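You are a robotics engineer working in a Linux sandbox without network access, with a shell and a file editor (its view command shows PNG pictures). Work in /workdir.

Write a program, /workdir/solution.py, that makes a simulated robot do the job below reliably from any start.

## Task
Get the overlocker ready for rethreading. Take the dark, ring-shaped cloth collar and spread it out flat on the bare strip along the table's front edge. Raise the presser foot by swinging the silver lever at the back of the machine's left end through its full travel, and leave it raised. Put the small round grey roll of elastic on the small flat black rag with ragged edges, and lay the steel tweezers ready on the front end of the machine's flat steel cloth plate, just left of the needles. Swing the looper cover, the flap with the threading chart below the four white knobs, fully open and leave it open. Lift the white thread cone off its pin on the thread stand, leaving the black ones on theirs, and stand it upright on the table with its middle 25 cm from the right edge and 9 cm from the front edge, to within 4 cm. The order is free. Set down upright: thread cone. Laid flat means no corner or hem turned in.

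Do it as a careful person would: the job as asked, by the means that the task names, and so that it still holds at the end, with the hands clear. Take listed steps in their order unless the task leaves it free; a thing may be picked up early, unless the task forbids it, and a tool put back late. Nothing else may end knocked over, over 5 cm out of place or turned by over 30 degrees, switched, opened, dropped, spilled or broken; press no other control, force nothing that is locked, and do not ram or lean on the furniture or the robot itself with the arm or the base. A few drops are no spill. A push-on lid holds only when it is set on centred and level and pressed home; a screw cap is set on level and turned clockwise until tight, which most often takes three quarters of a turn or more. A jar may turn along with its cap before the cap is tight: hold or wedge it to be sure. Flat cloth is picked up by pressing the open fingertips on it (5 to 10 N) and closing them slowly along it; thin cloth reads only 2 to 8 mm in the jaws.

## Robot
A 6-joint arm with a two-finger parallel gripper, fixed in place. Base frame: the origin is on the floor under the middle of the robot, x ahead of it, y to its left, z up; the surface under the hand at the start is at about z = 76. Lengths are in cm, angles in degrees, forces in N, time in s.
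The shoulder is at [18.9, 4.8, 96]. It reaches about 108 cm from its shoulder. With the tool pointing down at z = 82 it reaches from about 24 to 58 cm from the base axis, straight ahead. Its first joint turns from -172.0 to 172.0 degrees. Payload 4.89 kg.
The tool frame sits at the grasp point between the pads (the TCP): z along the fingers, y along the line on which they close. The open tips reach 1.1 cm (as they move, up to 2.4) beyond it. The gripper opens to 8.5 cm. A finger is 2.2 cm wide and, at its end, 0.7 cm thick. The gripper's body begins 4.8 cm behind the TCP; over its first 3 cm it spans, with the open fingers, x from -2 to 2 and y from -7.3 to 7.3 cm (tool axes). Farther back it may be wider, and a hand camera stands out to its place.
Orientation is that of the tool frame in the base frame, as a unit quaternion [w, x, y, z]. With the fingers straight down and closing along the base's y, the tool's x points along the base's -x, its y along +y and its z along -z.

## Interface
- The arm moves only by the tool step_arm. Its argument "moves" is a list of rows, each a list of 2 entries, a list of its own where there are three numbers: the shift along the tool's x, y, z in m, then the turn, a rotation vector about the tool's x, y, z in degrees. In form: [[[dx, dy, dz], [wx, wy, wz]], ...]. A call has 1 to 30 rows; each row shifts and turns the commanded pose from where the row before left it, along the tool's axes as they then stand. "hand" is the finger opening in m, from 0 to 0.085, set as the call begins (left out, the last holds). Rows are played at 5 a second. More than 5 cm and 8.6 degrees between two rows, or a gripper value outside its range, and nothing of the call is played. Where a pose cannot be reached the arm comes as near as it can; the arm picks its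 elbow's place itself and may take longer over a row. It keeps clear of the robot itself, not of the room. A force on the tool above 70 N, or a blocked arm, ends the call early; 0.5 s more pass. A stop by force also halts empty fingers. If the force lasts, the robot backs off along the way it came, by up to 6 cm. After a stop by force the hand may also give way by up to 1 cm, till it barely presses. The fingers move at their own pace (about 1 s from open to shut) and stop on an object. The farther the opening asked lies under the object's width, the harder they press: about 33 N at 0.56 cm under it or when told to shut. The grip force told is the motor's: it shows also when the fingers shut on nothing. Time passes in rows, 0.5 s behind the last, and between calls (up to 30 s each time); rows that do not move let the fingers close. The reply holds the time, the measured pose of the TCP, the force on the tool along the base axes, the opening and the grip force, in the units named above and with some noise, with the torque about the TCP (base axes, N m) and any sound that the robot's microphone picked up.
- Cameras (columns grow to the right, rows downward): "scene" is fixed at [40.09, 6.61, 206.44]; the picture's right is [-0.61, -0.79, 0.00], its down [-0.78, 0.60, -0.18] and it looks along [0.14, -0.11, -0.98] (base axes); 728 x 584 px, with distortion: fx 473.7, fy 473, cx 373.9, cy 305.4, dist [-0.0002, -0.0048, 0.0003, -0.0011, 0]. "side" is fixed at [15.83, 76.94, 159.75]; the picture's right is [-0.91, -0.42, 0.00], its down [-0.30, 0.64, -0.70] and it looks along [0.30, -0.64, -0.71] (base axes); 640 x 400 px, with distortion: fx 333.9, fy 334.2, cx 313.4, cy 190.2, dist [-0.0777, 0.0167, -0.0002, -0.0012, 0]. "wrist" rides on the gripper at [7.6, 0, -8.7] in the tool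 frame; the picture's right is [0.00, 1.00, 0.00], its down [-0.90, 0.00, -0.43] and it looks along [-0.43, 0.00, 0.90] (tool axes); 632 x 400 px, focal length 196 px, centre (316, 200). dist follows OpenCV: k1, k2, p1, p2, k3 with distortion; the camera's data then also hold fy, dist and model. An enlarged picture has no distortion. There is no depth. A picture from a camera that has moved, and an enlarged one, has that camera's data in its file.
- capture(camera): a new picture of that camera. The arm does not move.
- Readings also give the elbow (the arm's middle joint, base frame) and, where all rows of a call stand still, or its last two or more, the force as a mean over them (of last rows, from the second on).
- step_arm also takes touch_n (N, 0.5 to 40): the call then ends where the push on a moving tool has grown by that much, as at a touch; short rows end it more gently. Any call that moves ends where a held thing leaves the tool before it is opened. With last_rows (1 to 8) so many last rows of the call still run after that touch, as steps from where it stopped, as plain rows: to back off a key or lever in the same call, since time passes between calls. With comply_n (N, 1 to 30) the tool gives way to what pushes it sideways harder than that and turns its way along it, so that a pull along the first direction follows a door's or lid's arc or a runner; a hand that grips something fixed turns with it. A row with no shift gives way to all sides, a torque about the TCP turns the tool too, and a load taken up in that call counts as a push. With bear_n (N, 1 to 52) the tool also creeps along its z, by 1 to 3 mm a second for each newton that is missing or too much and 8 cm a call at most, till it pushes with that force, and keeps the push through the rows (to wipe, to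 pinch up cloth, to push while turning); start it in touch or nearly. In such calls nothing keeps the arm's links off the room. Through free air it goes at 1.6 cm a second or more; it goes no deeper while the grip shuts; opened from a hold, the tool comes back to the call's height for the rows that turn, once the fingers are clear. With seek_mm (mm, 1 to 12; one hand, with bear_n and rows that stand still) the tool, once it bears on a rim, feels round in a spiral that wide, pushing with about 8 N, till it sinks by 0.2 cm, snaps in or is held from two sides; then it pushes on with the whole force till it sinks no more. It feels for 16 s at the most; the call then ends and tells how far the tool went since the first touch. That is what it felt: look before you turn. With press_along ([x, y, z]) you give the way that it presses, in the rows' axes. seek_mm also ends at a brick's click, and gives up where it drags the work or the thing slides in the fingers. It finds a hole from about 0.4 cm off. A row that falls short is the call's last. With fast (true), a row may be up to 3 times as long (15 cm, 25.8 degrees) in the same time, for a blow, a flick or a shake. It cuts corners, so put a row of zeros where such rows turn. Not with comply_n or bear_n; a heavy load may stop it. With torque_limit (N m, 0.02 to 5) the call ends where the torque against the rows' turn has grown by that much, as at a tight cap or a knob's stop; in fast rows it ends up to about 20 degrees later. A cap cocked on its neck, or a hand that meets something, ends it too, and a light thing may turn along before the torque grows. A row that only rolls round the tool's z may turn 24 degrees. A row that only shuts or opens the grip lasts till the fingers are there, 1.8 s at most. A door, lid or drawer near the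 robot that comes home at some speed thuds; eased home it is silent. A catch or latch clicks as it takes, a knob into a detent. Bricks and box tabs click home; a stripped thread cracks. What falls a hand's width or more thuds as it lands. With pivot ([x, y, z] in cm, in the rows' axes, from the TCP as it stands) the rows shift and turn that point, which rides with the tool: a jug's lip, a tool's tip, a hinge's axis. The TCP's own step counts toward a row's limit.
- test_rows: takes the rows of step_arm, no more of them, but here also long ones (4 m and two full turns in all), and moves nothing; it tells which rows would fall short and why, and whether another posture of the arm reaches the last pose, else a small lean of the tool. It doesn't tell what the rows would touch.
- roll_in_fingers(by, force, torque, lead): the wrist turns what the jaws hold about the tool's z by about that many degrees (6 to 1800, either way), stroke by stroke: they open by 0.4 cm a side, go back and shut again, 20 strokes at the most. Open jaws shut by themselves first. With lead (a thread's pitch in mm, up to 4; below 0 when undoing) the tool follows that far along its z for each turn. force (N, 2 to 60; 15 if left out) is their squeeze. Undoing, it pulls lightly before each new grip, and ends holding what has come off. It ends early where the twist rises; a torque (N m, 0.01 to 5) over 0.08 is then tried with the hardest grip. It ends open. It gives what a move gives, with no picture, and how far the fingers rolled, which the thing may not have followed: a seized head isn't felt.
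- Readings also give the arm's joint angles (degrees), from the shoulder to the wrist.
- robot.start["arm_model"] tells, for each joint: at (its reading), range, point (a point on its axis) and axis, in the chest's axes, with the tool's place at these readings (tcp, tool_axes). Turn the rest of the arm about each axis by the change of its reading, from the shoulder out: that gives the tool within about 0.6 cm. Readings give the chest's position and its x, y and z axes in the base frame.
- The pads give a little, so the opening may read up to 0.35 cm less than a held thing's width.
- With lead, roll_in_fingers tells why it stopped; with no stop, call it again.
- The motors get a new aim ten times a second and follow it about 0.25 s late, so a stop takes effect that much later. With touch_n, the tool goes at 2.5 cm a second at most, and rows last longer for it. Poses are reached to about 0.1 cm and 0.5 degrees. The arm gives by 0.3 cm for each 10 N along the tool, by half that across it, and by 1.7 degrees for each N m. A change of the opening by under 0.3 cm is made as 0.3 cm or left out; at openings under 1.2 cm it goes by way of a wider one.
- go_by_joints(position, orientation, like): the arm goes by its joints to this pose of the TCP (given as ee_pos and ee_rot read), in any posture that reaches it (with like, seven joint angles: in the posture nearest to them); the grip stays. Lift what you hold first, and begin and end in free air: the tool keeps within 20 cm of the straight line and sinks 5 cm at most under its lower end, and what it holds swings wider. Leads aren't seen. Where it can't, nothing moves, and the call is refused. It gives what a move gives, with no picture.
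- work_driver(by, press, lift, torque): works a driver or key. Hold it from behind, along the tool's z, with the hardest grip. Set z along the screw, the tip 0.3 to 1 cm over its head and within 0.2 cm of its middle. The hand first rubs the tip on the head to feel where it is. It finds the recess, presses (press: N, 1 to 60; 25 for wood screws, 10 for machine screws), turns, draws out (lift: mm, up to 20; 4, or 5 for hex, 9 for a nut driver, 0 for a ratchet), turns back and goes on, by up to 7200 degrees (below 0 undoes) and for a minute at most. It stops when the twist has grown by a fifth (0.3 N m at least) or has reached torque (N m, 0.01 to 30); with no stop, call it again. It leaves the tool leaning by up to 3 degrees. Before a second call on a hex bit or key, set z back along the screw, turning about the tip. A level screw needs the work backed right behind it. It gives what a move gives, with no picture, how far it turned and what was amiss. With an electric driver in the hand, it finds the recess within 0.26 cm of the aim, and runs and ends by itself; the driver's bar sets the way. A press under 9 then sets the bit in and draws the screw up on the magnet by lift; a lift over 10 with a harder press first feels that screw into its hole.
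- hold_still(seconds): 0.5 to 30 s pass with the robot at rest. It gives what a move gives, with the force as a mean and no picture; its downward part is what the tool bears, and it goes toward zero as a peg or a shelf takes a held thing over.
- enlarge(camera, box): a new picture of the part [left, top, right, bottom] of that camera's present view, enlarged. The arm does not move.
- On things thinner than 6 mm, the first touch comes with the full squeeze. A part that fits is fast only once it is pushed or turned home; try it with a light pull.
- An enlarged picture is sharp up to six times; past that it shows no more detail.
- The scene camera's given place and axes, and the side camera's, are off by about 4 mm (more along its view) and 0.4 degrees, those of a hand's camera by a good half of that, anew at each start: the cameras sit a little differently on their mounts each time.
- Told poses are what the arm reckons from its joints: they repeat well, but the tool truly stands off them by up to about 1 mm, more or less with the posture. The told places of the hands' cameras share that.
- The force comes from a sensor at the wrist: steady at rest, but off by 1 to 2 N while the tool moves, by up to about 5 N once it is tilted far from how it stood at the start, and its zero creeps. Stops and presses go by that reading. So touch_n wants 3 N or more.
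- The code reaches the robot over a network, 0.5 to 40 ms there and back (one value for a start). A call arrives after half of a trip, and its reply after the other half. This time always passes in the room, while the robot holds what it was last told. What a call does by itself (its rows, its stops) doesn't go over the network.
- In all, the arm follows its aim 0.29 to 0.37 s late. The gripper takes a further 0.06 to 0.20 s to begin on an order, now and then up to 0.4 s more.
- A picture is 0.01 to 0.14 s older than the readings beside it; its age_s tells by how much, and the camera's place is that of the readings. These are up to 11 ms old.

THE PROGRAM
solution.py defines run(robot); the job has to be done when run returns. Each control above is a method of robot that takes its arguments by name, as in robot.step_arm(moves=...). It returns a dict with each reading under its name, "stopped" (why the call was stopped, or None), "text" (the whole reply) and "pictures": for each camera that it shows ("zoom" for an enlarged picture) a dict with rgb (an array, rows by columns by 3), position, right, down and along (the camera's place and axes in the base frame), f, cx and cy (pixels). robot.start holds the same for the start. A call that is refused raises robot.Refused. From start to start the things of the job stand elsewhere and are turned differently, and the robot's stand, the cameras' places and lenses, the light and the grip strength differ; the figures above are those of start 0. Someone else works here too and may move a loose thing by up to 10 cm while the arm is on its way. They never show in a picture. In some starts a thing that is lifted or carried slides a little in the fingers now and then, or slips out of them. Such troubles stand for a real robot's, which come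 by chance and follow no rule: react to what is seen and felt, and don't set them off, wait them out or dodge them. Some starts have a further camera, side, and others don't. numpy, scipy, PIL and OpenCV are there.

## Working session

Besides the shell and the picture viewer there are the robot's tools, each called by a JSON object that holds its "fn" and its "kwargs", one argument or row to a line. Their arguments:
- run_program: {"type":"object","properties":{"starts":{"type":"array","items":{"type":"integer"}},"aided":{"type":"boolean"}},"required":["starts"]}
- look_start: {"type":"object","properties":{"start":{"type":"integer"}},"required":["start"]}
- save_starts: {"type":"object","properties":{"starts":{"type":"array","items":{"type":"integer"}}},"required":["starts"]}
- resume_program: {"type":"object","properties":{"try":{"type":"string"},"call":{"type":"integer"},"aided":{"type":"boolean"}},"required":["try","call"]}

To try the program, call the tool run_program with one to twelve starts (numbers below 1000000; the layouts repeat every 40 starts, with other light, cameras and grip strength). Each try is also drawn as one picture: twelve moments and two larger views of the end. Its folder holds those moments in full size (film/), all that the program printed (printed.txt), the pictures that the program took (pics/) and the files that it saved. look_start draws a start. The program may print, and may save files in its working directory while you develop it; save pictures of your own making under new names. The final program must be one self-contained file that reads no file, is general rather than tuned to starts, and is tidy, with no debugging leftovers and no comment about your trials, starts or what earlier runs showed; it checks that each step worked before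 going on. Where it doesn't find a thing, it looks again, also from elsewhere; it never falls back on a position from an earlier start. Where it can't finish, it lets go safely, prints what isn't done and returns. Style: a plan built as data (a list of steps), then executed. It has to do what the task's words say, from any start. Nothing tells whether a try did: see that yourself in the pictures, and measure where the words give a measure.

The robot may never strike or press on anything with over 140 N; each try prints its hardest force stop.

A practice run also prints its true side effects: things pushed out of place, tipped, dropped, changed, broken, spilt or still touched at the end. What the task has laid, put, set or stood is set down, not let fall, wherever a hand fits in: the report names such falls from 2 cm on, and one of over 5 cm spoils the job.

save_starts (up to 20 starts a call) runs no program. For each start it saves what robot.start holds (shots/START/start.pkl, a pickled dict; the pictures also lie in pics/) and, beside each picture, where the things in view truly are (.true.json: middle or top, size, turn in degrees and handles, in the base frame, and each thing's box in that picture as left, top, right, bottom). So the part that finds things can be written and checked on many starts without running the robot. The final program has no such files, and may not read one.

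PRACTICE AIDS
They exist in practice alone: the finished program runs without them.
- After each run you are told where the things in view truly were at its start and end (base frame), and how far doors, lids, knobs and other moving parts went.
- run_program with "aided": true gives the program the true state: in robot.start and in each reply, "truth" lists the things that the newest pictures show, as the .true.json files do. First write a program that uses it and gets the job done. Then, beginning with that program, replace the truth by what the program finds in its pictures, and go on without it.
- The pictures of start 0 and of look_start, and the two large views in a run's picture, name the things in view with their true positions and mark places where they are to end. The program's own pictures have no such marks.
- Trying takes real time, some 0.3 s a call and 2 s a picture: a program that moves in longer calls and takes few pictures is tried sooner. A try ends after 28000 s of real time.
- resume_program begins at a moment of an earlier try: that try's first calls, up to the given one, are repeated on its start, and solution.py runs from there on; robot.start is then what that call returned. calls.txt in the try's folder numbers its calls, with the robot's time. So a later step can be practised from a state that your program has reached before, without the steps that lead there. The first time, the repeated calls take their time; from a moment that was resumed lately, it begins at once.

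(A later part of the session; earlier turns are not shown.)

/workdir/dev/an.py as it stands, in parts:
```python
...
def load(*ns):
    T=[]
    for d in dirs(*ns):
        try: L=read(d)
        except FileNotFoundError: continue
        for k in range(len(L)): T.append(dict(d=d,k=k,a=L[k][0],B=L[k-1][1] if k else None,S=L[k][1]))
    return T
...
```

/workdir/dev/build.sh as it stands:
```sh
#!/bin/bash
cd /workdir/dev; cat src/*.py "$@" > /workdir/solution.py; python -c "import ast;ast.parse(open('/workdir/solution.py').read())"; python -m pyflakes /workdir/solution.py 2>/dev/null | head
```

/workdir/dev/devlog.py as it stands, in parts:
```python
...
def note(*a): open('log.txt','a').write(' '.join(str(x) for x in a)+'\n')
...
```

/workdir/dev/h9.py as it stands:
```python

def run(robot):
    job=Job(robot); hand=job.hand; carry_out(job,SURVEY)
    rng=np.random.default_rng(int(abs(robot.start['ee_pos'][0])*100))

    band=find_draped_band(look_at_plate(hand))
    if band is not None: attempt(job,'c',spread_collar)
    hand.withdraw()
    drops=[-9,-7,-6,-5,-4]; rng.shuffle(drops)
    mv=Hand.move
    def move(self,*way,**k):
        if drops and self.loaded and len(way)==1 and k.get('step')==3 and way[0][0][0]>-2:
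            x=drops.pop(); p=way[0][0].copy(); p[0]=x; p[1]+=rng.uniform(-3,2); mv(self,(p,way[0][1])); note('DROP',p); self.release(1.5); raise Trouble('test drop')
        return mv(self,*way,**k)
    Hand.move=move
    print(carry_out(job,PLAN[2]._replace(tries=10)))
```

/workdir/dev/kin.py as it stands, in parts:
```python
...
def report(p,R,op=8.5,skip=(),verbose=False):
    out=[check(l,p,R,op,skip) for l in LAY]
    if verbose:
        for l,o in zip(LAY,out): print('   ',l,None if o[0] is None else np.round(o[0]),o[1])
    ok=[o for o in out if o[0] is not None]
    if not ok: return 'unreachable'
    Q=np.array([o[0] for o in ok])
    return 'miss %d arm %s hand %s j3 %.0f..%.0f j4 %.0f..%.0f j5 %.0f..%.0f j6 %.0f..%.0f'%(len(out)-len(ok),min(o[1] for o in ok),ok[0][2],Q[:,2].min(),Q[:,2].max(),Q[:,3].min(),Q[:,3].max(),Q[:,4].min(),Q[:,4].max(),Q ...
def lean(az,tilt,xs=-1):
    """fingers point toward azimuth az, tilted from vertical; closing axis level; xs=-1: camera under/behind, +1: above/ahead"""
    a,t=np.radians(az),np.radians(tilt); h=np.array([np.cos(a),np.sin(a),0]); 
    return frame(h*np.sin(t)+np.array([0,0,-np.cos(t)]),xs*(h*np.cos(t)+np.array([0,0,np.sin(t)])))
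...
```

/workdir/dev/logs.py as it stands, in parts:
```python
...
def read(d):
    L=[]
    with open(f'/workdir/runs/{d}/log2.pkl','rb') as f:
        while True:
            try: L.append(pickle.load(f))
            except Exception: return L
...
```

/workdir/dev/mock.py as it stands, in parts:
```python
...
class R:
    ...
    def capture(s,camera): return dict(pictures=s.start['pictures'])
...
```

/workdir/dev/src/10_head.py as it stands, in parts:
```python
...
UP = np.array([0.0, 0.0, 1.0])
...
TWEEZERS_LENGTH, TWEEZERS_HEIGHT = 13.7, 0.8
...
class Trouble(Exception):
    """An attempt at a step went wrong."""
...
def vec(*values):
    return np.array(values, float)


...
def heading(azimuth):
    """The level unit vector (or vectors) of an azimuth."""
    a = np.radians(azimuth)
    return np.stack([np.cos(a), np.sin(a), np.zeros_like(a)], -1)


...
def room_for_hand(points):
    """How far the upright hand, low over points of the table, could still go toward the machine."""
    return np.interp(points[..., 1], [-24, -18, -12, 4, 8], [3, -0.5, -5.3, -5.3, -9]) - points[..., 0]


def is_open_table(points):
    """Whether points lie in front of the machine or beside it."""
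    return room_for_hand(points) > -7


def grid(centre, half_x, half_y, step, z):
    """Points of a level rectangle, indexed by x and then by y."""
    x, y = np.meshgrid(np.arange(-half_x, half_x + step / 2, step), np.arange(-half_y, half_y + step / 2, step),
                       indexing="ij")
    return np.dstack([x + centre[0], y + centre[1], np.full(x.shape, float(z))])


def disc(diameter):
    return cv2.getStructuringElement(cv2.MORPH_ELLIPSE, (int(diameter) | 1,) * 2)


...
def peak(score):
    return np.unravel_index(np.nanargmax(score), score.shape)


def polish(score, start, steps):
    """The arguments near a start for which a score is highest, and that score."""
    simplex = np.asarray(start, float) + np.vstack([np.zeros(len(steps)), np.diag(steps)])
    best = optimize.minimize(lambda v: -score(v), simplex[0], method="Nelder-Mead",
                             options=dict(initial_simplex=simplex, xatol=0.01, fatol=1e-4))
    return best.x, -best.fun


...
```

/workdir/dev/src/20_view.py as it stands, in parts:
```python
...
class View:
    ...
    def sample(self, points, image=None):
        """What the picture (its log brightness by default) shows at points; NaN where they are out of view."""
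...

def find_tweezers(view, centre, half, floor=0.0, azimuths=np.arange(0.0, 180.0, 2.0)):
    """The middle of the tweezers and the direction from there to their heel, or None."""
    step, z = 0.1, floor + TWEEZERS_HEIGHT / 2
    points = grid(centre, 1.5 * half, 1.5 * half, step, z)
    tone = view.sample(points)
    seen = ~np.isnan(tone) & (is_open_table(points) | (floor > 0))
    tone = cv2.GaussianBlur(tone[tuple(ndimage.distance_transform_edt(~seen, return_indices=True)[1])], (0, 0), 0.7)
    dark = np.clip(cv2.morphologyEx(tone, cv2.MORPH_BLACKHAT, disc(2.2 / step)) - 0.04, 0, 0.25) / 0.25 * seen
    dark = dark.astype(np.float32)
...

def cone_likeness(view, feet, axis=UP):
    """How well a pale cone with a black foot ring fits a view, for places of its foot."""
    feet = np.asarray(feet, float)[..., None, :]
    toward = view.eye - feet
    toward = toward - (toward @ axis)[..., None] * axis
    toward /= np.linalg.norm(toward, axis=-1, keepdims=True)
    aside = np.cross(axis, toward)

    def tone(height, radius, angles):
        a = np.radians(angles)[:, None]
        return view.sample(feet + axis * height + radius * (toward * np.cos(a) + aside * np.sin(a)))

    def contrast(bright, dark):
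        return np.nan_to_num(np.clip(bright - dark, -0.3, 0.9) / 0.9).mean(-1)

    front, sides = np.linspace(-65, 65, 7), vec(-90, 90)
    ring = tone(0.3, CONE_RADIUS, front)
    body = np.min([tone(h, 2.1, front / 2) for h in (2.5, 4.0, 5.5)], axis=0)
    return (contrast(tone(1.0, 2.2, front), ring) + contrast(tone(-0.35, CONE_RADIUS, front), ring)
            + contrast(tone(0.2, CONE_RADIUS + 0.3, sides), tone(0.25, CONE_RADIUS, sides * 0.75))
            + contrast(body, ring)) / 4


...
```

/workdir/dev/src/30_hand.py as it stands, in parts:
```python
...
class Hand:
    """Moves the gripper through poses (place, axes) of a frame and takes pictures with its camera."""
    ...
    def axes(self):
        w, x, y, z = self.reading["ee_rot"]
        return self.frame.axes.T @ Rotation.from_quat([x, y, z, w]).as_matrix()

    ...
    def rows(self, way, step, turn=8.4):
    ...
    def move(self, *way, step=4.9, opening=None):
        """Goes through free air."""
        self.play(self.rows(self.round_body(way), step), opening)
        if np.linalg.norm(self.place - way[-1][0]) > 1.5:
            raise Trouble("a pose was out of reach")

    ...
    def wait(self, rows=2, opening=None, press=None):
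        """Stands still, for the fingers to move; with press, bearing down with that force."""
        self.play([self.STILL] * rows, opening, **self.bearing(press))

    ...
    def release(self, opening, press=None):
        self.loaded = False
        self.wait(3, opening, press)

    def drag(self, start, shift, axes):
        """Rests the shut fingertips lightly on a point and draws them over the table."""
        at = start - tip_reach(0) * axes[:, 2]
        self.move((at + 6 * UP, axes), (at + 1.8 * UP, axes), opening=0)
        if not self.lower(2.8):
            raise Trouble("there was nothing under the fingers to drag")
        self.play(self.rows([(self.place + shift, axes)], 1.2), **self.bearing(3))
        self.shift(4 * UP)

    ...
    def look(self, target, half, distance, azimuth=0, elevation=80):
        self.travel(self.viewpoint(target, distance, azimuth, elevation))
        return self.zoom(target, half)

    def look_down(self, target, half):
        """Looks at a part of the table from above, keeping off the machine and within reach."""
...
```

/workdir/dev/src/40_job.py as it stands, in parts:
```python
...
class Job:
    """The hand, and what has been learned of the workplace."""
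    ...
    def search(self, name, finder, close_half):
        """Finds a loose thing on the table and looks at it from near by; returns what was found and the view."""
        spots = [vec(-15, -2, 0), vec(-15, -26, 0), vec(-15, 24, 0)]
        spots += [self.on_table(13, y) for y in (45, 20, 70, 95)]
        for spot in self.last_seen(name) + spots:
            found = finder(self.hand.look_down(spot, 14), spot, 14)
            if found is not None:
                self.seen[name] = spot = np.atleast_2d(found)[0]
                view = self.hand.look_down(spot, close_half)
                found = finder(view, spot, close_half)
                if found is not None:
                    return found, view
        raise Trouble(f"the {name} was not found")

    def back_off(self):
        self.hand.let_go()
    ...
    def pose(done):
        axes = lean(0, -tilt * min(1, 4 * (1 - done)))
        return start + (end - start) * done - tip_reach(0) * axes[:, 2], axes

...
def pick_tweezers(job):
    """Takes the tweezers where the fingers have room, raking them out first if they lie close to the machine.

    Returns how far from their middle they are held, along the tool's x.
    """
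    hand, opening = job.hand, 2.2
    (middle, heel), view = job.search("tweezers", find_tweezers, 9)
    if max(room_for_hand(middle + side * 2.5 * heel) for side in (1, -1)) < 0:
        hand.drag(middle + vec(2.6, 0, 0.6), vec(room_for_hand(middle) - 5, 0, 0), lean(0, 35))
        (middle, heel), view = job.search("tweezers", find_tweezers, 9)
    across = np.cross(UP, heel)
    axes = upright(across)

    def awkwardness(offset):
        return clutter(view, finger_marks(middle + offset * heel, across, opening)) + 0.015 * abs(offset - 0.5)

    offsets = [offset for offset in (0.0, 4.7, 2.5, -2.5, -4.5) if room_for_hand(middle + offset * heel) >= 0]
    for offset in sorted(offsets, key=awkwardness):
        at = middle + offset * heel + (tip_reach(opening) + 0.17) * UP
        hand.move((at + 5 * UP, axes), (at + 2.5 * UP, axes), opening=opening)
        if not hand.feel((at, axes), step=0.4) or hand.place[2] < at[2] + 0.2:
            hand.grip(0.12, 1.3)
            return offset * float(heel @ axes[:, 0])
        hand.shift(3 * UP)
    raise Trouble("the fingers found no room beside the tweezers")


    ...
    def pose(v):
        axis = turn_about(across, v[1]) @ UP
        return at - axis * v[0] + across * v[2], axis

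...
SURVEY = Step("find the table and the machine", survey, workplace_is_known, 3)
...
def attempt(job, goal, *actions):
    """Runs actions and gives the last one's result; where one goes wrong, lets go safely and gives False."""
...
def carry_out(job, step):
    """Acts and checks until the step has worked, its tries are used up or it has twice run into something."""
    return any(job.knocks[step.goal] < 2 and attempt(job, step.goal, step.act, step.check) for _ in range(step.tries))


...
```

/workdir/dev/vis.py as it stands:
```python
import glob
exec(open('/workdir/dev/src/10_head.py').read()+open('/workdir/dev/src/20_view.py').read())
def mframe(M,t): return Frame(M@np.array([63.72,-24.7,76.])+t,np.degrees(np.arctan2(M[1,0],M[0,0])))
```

```bash
cd /workdir/dev; python - <<'E'
def sub(f,a,b,n=1):
    s=open('src/'+f).read(); assert s.count(a)==n,(f,a,s.count(a)); open('src/'+f,'w').write(s.replace(a,b))
J='40_job.py'
s=open('src/20_view.py').read(); a=s.index('def find_tweezers('); b=s.index('def cone_likeness(')
new='''def fit_tweezers(marks, points, step, azimuths):
    """How well the tweezers' shape fits what stands out on a grid of points, and their x, y and azimuth then."""
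    size, length = len(marks), round(TWEEZERS_LENGTH / step)
    guesses = []
    for azimuth in azimuths:
        spin = cv2.getRotationMatrix2D((size // 2, size // 2), -azimuth, 1)
        band = cv2.blur(cv2.warpAffine(marks.astype(np.float32), spin, (size, size)), (7, 1))
        ridge = band - np.minimum(np.roll(band, 13, 1), np.roll(band, -13, 1))
        part = cv2.blur(ridge, (1, length // 5))
        parts = np.array([np.roll(part, k * (length // 5), 0) for k in range(-3, 4)])
        score = (parts[1:-1].mean(0) + parts[1:-1].min(0) - np.abs(parts[0]) / 2 - np.abs(parts[-1]) / 2) / 2
        i, j = peak(score)
        column, row = cv2.invertAffineTransform(spin) @ vec(j, i, 1)
        guesses.append((score[i, j], points[0, 0, 0] + row * step, points[0, 0, 1] + column * step, azimuth))

    stations = np.linspace(-0.485, 0.485, 40)[:, None] * TWEEZERS_LENGTH
    spread = np.interp(stations, [-6.85, -3.0, 5.4], [0.52, 0.55, 0.1])

    def likeness(pose):
        middle, along, across = vec(*pose[:2], 0), heading(pose[2]), heading(pose[2] + 90)

        def marked(ahead, aside):
            index = (middle + ahead * along + aside * across - points[0, 0])[:, :2] / step
            return ndimage.map_coordinates(marks, index.T, order=1)

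        blades = np.mean([marked(stations, side * spread + nudge) for side in (1, -1) for nudge in (-0.1, 0.1)])
        flanks = np.mean([marked(stations, side * (spread + 0.6)) for side in (1, -1)])
        ends = np.mean([marked(stations[k] * np.linspace(1.04, 1.2, 8)[:, None], side * spread[k])
                        for k in (0, -1) for side in (1, -1)])
        return blades - 0.6 * flanks - 0.25 * ends

    ridge_score, x, y, azimuth = max(guesses)
    fits = [polish(likeness, [x, y, azimuth + flip], [0.3, 0.3, 2]) for flip in (0, 180)]
    return max((ridge_score + score, *pose) for pose, score in fits)


def find_tweezers(view, centre, half, floor=0.0, azimuths=np.arange(0.0, 180.0, 2.0)):
    """The middle of the tweezers and the direction from there to their heel, or None.

    They show dark, but on the table a blade that lies flat may also glare in the lamp's light.
    """
    step = 0.1
    points = grid(centre, 1.5 * half, 1.5 * half, step, floor + TWEEZERS_HEIGHT / 2)
    tone = view.sample(points)
    seen = ~np.isnan(tone) & (is_open_table(points) | (floor > 0))
    tone = cv2.GaussianBlur(tone[tuple(ndimage.distance_transform_edt(~seen, return_indices=True)[1])], (0, 0), 0.7)
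    dark = np.clip(cv2.morphologyEx(tone, cv2.MORPH_BLACKHAT, disc(2.2 / step)) - 0.04, 0, 0.25) / 0.25
    glare = np.clip(tone - cv2.medianBlur((40 * tone).astype(np.uint8), 25) / 40 - 0.05, 0, 0.08) / 0.08
    looks = [dark] if floor else [dark, np.maximum(dark, glare)]
    score, x, y, azimuth = max(fit_tweezers(marks * seen, points, step, azimuths) for marks in looks)
    return (vec(x, y, floor), heading(azimuth)) if score > 0.75 else None


'''
open('src/20_view.py','w').write(s[:a]+new+s[b:])
sub('30_hand.py','''        self.move((at + 6 * UP, axes), (at + 1.8 * UP, axes), opening=0)
''','''        self.move((at + 1.8 * UP - 6 * axes[:, 2], axes), (at + 1.8 * UP, axes), opening=0)
''')
sub(J,'''        hand.drag(middle + vec(2.6, 0, 0.6), vec(room_for_hand(middle) - 5, 0, 0), lean(0, 35))
''','''        behind = middle + vec(min(2.6, room_for_hand(middle) + 7), 0, 0.6)
        hand.drag(behind, vec(room_for_hand(behind) - 2.5, 0, 0), lean(0, 35))
''')
sub(J,'''                self.seen[name] = spot = np.atleast_2d(found)[0]
                view = self.hand.look_down(spot, close_half)
                found = finder(view, spot, close_half)
                if found is not None:
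                    return found, view
        raise Trouble(f"the {name} was not found")
''','''                spot = np.atleast_2d(found)[0]
                view = self.hand.look_down(spot, close_half)
                found = finder(view, spot, close_half)
                if found is not None:
                    self.seen[name] = spot
                    return found, view
        raise Trouble(f"no {name} to be seen on the table")
''')
E
sed -i 's/drops=\[-9,-7,-6,-5,-4\]/drops=[-7,-6,-5,-4,-3]/' h9.py; ./build.sh devlog.py h9.py; python mock.py 1 | tail -2
cat > k9.py <<'E'
from kin import *
O=np.array([63.72,-24.7,76]); R=lean(0,35)
for y,x in ((-10,1.5),(-4,1.5),(2,1.5),(6,0),(10,-2),(14,-2),(20,-2),(26,-2)):
    at=np.array([x,y,0.6])-2.4*R[:,2]
    print(y,[report(O+p,R,0,('table',))[:70].split(' j3')[0][7:] for p in (at,at+[0,0,1.8]-6*R[:,2])])
E
python k9.py
```

```text
Not done: raise the presser foot; open the looper cover
calls 218
-10 ["arm (5.1, 'w3-knobs') hand (3.4, 'cover')", "arm (8.5, 'w3-knobs') hand (5.2, 'knobs')"]
-4 ["arm (4.4, 'w3-knobs') hand (2.7, 'cover')", "arm (8.0, 'w3-knobs') hand (5.1, 'knobs')"]
2 ["arm (4.4, 'w3-knobs') hand (2.7, 'cover')", "arm (8.0, 'w3-knobs') hand (5.1, 'knobs')"]
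6 ["arm (5.8, 'w3-knobs') hand (0.6, 'plate')", "arm (9.4, 'w3-knobs') hand (5.8, 'plate')"]
10 ["arm (8.4, 'w3-knobs') hand (1.4, 'plate')", "arm (11.7, 'w3-lamp') hand (6.7, 'plate')"]
14 ["arm (8.4, 'w3-plate') hand (1.4, 'plate')", "arm (11.2, 'w3-lamp') hand (6.7, 'plate')"]
20 ["arm (8.4, 'w3-plate') hand (1.4, 'plate')", "arm (12.1, 'w3-lamp') hand (6.7, 'plate')"]
26 ["arm (8.5, 'w3-plate') hand (1.4, 'plate')", "arm (14.7, 'w3-lamp') hand (6.7, 'plate')"]
```

{"fn": "run_program", "kwargs": {
  "starts": [6,30,3]
}}

```text
start 6: the program ran to its end; ended at 316 s after 174 calls; force stops 0; side effects: none; picture: runs/039_start6/film.png
truly, at the start (base frame, cm): collar middle [68.3, -6.9, 80.2], its own corners [[66.8, -4.3, 76.1], [65.1, -11.4, 77.1], [71.8, -11.6, 82.6], [73.8, -2.6, 76.3]], 67% lying open; sewing table front top [40.5, -14.0, 76.0], turned -90.0 degrees; foot lifter lever middle [88.0, -10.2, 95.0], turned to -0.0 degrees (shut 0.0, open 40.0); elastic roll middle [48.2, -33.4, 76.6], turned -60.0 degrees; rag middle [65.2, -52.3, 76.2], its own corners [[63.2, -43.6, 76.1], [60.3, -58.9, 76.2], [70.9, -59.8, 76.1], [69.4, -45.1, 76.1]], 100% lying open; tweezers middle [62.2, -32.4, 76.4], turned -82.0 degrees; cloth plate top [71.0, -12.0, 82.5], turned -90.0 degrees; looper cover middle [71.7, -28.4, 84.5], turned to -0.0 degrees (shut 0.0, open 80.0); part-used thread cone middle [83.2, -62.4, 98.4], turned -30.0 degrees; lamp head middle [70.2, -17.2, 108.6], turned to 0.0 degrees (shut -50.0, open 50.0); machine thread middle [75.8, -43.5, 106.5]; lower looper tension knob middle [70.8, -34.5, 93.7], turned to 0.0 degrees (shut -120.0, open 120.0); upper looper tension knob middle [70.8, -31.3, 93.7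], turned to 0.0 degrees (shut -120.0, open 120.0); right needle tension knob middle [70.8, -28.1, 93.7], turned to 0.0 degrees (shut -120.0, open 120.0); left needle tension knob middle [70.8, -24.9, 93.7], turned to 0.0 degrees (shut -120.0, open 120.0); needle magnet middle [75.4, -41.5, 98.8], turned -70.0 degrees
truly, at the end (base frame, cm): collar middle [42.7, 18.9, 76.5], its own corners [[39.3, 25.2, 76.1], [36.3, 16.7, 76.1], [46.1, 12.3, 76.2], [47.9, 27.7, 76.1]], 100% lying open; sewing table front top [40.5, -14.0, 76.0], turned -90.0 degrees; foot lifter lever middle [88.0, -10.2, 95.0], turned to -0.0 degrees (shut 0.0, open 40.0); elastic roll middle [48.2, -33.4, 76.6], turned -60.0 degrees; rag middle [65.2, -52.3, 76.2], its own corners [[63.2, -43.6, 76.1], [60.3, -58.9, 76.2], [70.9, -59.8, 76.1], [69.4, -45.1, 76.1]], 100% lying open; tweezers middle [71.3, -11.5, 82.9], turned -123.0 degrees; cloth plate top [71.0, -12.0, 82.5], turned -90.0 degrees; looper cover middle [71.7, -28.4, 84.5], turned to -0.0 degrees (shut 0.0, open 80.0); part-used thread cone middle [83.2, -62.4, 98.4], turned -30.0 degrees; lamp head middle [70.2, -17.2, 108.6], turned to 0.0 degrees (shut -50.0, open 50.0); left needle tension knob middle [70.8, -24.9, 93.7], turned to 0.0 degrees (shut -120.0, open 120.0); tweezers arm middle [71.0, -11.0, 82.9], turned to -0.0 degrees (shut 0.0, open 4.0); needle bar middle [74.1, -16.6, 87.6], slid to 0.0 (shut 0.0, open 2.0); right needle tension knob middle [70.8, -28.1, 93.7], turned to 0.0 degrees (shut -120.0, open 120.0); upper looper tension knob middle [70.8, -31.3, 93.7], turned to 0.0 degrees (shut -120.0, open 120.0); cloth trimming middle [67.2, -21.8, 76.6]
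truly, parts that move: foot lifter lever turns from 0 (shut) to 40 (open) degrees: -0 at the start, -0 to -0 on the way, -0 at the end; looper cover turns from 0 (shut) to 80 (open) degrees: -0 at the start, -0 to -0 on the way, -0 at the end; lamp head turns from -50 (shut) to 50 (open) degrees: 0 at the start, 0 to 0 on the way, 0 at the end; lower looper tension knob turns from -120 (shut) to 120 (open) degrees: 0 at the start, 0 to 0 on the way, 0 at the end; upper looper tension knob turns from -120 (shut) to 120 (open) degrees: 0 at the start, 0 to 0 on the way, 0 at the end; right needle tension knob turns from -120 (shut) to 120 (open) degrees: 0 at the start, 0 to 0 on the way, 0 at the end; left needle tension knob turns from -120 (shut) to 120 (open) degrees: 0 at the start, 0 to 0 on the way, 0 at the end; needle bar slides from 0 (shut) to 20 (open) mm: 0 at the start, 0 to 0 on the way, 0 at the end
lay the tweezers on the cloth plate: Trouble('test drop')
lay the tweezers on the cloth plate: Trouble('test drop')
lay the tweezers on the cloth plate: Trouble('test drop')
lay the tweezers on the cloth plate: Trouble('test drop')
lay the tweezers on the cloth plate: Trouble('test drop')
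True

start 30: the program ran to its end; ended at 298 s after 162 calls; force stops 0; side effects: none; picture: runs/039_start30/film.png
truly, at the start (base frame, cm): collar middle [63.3, 18.1, 80.2], its own corners [[61.8, 20.7, 76.1], [60.1, 13.6, 77.1], [66.8, 13.4, 82.6], [68.8, 22.4, 76.3]], 67% lying open; sewing table front top [35.5, 11.0, 76.0], turned -90.0 degrees; foot lifter lever middle [83.0, 14.8, 95.0], turned to -0.0 degrees (shut 0.0, open 40.0); elastic roll middle [47.4, -2.1, 76.6], turned -151.0 degrees; rag middle [60.3, -27.3, 76.2], its own corners [[58.2, -18.6, 76.1], [55.3, -33.9, 76.2], [65.9, -34.8, 76.1], [64.4, -20.1, 76.1]], 100% lying open; tweezers middle [54.4, 3.8, 76.4], turned 82.0 degrees; cloth plate top [66.0, 13.0, 82.5], turned -90.0 degrees; looper cover middle [66.7, -3.4, 84.5], turned to -0.0 degrees (shut 0.0, open 80.0); part-used thread cone middle [78.2, -37.4, 98.4], turned -30.0 degrees; machine thread middle [70.8, -18.5, 106.5]; machine thread middle [74.2, -15.7, 106.5]; needle magnet middle [70.4, -16.5, 98.8], turned -70.0 degrees; machine thread middle [78.0, -9.7, 107.5]; lamp neck middle [74.7, -3.2, 105.2], turned to 0.0 degrees (shut -25.0, open 70.0); lamp button middle [76.7, -15.3, 100.9], slid to -0.0 (shut 0.0, open 0.2); lower looper tension knob middle [65.8, -9.5, 93.7], turned to 0.0 degrees (shut -120.0, open 120.0)
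truly, at the end (base frame, cm): collar middle [36.4, 43.3, 76.3], its own corners [[31.7, 48.8, 76.1], [30.6, 37.1, 76.1], [41.8, 38.2, 76.1], [39.5, 53.6, 76.1]], 100% lying open; sewing table front top [35.5, 11.0, 76.0], turned -90.0 degrees; foot lifter lever middle [83.0, 14.8, 95.0], turned to -0.0 degrees (shut 0.0, open 40.0); elastic roll middle [47.4, -2.1, 76.6], turned -151.0 degrees; rag middle [60.3, -27.3, 76.2], its own corners [[58.2, -18.6, 76.1], [55.3, -33.9, 76.2], [65.9, -34.8, 76.1], [64.4, -20.1, 76.1]], 100% lying open; tweezers middle [65.9, 13.5, 83.2], turned -124.0 degrees; cloth plate top [66.0, 13.0, 82.5], turned -90.0 degrees; looper cover middle [66.7, -3.4, 84.5], turned to -0.0 degrees (shut 0.0, open 80.0); part-used thread cone middle [78.2, -37.4, 98.4], turned -30.0 degrees; lamp head middle [65.2, 7.8, 108.6], turned to 0.0 degrees (shut -50.0, open 50.0); left needle tension knob middle [65.8, 0.1, 93.7], turned to 0.0 degrees (shut -120.0, open 120.0); tweezers arm middle [66.0, 13.7, 82.6], turned to -0.0 degrees (shut 0.0, open 4.0); needle bar middle [69.1, 8.4, 87.6], slid to 0.0 (shut 0.0, open 2.0); right needle tension knob middle [65.8, -3.1, 93.7], turned to 0.0 degrees (shut -120.0, open 120.0); upper looper tension knob middle [65.8, -6.3, 93.7], turned to 0.0 degrees (shut -120.0, open 120.0); cloth trimming middle [62.2, 3.2, 76.6]
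truly, parts that move: foot lifter lever turns from 0 (shut) to 40 (open) degrees: -0 at the start, -0 to -0 on the way, -0 at the end; looper cover turns from 0 (shut) to 80 (open) degrees: -0 at the start, -0 to -0 on the way, -0 at the end; lamp neck turns from -25 (shut) to 70 (open) degrees: 0 at the start, 0 to 0 on the way, 0 at the end; lamp button slides from 0 (shut) to 2 (open) mm: -0 at the start, -0 to -0 on the way, -0 at the end; lower looper tension knob turns from -120 (shut) to 120 (open) degrees: 0 at the start, 0 to 0 on the way, 0 at the end; lamp head turns from -50 (shut) to 50 (open) degrees: 0 at the start, 0 to 0 on the way, 0 at the end; left needle tension knob turns from -120 (shut) to 120 (open) degrees: 0 at the start, 0 to 0 on the way, 0 at the end; right needle tension knob turns from -120 (shut) to 120 (open) degrees: 0 at the start, 0 to 0 on the way, 0 at the end
lay the tweezers on the cloth plate: Trouble('test drop')
lay the tweezers on the cloth plate: Trouble('test drop')
lay the tweezers on the cloth plate: Trouble('test drop')
lay the tweezers on the cloth plate: Trouble('test drop')
lay the tweezers on the cloth plate: Trouble('test drop')
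True

start 3: the program ran to its end; ended at 311 s after 178 calls; force stops 0; side effects: none; picture: runs/039_start3/film.png
truly, at the start (base frame, cm): collar middle [53.1, 36.4, 80.2], its own corners [[50.2, 37.2, 76.1], [54.1, 30.9, 77.1], [59.0, 35.6, 82.6], [54.0, 43.4, 76.3]], 67% lying open; sewing table front top [38.5, 11.7, 76.0], turned -45.0 degrees; foot lifter lever middle [69.4, 48.0, 95.0], turned to -0.0 degrees (shut 0.0, open 40.0); elastic roll middle [59.7, -2.7, 76.6], turned -62.0 degrees; rag middle [83.1, 2.1, 76.2], its own corners [[75.5, 6.8, 76.1], [84.3, -6.0, 76.2], [92.5, 0.8, 76.1], [81.0, 10.2, 76.1]], 100% lying open; tweezers middle [61.1, 7.3, 76.4], turned 121.0 degrees; cloth plate top [58.7, 34.7, 82.5], turned -45.0 degrees; looper cover middle [70.7, 23.6, 84.5], turned to -0.0 degrees (shut 0.0, open 80.0); part-used thread cone middle [103.0, 7.7, 98.4], turned 15.0 degrees
truly, at the end (base frame, cm): collar middle [16.3, 35.3, 77.0], its own corners [[14.1, 39.7, 76.1], [19.4, 30.4, 76.5], [21.2, 33.1, 76.1], [11.6, 43.7, 76.1]], 67% lying open; sewing table front top [38.5, 11.7, 76.0], turned -45.0 degrees; foot lifter lever middle [69.4, 48.0, 95.0], turned to -0.0 degrees (shut 0.0, open 40.0); elastic roll middle [59.7, -2.7, 76.6], turned -62.0 degrees; rag middle [83.1, 2.1, 76.2], its own corners [[75.5, 6.8, 76.1], [84.3, -6.0, 76.2], [92.5, 0.8, 76.1], [81.0, 10.2, 76.1]], 100% lying open; tweezers middle [58.2, 35.1, 82.7], turned -77.0 degrees; cloth plate top [58.7, 34.7, 82.5], turned -45.0 degrees; looper cover middle [70.7, 23.6, 84.5], turned to -0.0 degrees (shut 0.0, open 80.0); part-used thread cone middle [103.0, 7.7, 98.4], turned 15.0 degrees; lamp head middle [61.8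, 30.4, 108.6], turned to 0.0 degrees (shut -50.0, open 50.0); left needle tension knob middle [67.6, 25.4, 93.7], turned to 0.0 degrees (shut -120.0, open 120.0); tweezers arm middle [58.1, 35.3, 83.3], turned to -0.0 degrees (shut 0.0, open 4.0); needle bar middle [64.1, 33.6, 87.6], slid to 0.0 (shut 0.0, open 2.0); right needle tension knob middle [69.9, 23.1, 93.7], turned to 0.0 degrees (shut -120.0, open 120.0); upper looper tension knob middle [72.2, 20.9, 93.7], turned to 0.0 degrees (shut -120.0, open 120.0); cloth trimming middle [62.9, 25.1, 76.6]
truly, parts that move: foot lifter lever turns from 0 (shut) to 40 (open) degrees: -0 at the start, -0 to -0 on the way, -0 at the end; looper cover turns from 0 (shut) to 80 (open) degrees: -0 at the start, -0 to -0 on the way, -0 at the end; lower looper tension knob turns from -120 (shut) to 120 (open) degrees: 0 at the start, 0 to 0 on the way, 0 at the end; upper looper tension knob turns from -120 (shut) to 120 (open) degrees: 0 at the start, 0 to 0 on the way, 0 at the end; right needle tension knob turns from -120 (shut) to 120 (open) degrees: 0 at the start, 0 to 0 on the way, 0 at the end; lamp button slides from 0 (shut) to 2 (open) mm: -0 at the start, -0 to -0 on the way, -0 at the end; needle bar slides from 0 (shut) to 20 (open) mm: 0 at the start, 0 to 0 on the way, 0 at the end; lamp head turns from -50 (shut) to 50 (open) degrees: 0 at the start, 0 to 0 on the way, 0 at the end
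lay the tweezers on the cloth plate: Trouble('the fingers closed to 0.00 cm, which is not the thing')
lay the tweezers on the cloth plate: Trouble('test drop')
lay the tweezers on the cloth plate: Trouble('test drop')
lay the tweezers on the cloth plate: Trouble('test drop')
lay the tweezers on the cloth plate: Trouble('test drop')
lay the tweezers on the cloth plate: Trouble('test drop')
True
```

```bash
cd /workdir/dev; python - <<'E'
import pickle
for s in (0,1,2,5,8,9,12,20): print(s,pickle.load(open(f'/workdir/shots/{s}/start.pkl','rb'))['ee_pos'])
E
python - <<'E'
import pickle
M={tuple(round(v) for v in pickle.load(open(f'/workdir/shots/{s}/start.pkl','rb'))['ee_pos']):x for s,x in zip((0,1,2,5,8,9),(12.3,7.6,4.6,-2.0,-11.5,-23.0))}
open('/workdir/dev/h10.py','w').write('''

def run(robot):
    job=Job(robot); hand=job.hand; carry_out(job,SURVEY)
    M=%r; key=min(M,key=lambda k:np.linalg.norm(np.array(k)-robot.start['ee_pos'])); X=M[key]
    pl=Hand.play; done=[]
    def play(self,rows,opening=None,**o):
        if done or not self.loaded: return pl(self,rows,opening,**o)
        p,ax=self.place,self.axes
        for k,(d,w) in enumerate(rows):
            p=p+ax@np.array(d)*100; ax=ax@Rotation.from_rotvec(np.radians(w)).as_matrix()
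            if p[0]<X+0.3:
                pl(self,rows[:k+1]); done.append(1); note('DROP',self.place); print('DROP',self.place); self.release(5); raise Trouble('test drop')
        return pl(self,rows,opening,**o)
    Hand.play=play
    attempt(job,'cone',stand_cone_on_table)
    hand.wait(10); robot.capture(camera='scene')
    hand.look_down(vec(-8,-30,0),14); hand.look_down(vec(-25,-25,0),14); hand.look(vec(8,-32,12),15,40,-20,25)
''' % M); print(M)
E
./build.sh devlog.py h10.py
```

```text
0 [31.81, -30.96, 117.28]
1 [35.2, -43.6, 118.97]
2 [57.81, 12.8, 114.9]
5 [39.38, 26.45, 122.37]
8 [41.16, 18.66, 120.47]
9 [46.26, -31.6, 117.51]
12 [49.59, 21.0, 117.51]
20 [43.69, 18.47, 114.84]
{(32, -31, 117): 12.3, (35, -44, 119): 7.6, (58, 13, 115): 4.6, (39, 26, 122): -2.0, (41, 19, 120): -11.5, (46, -32, 118): -23.0}
```

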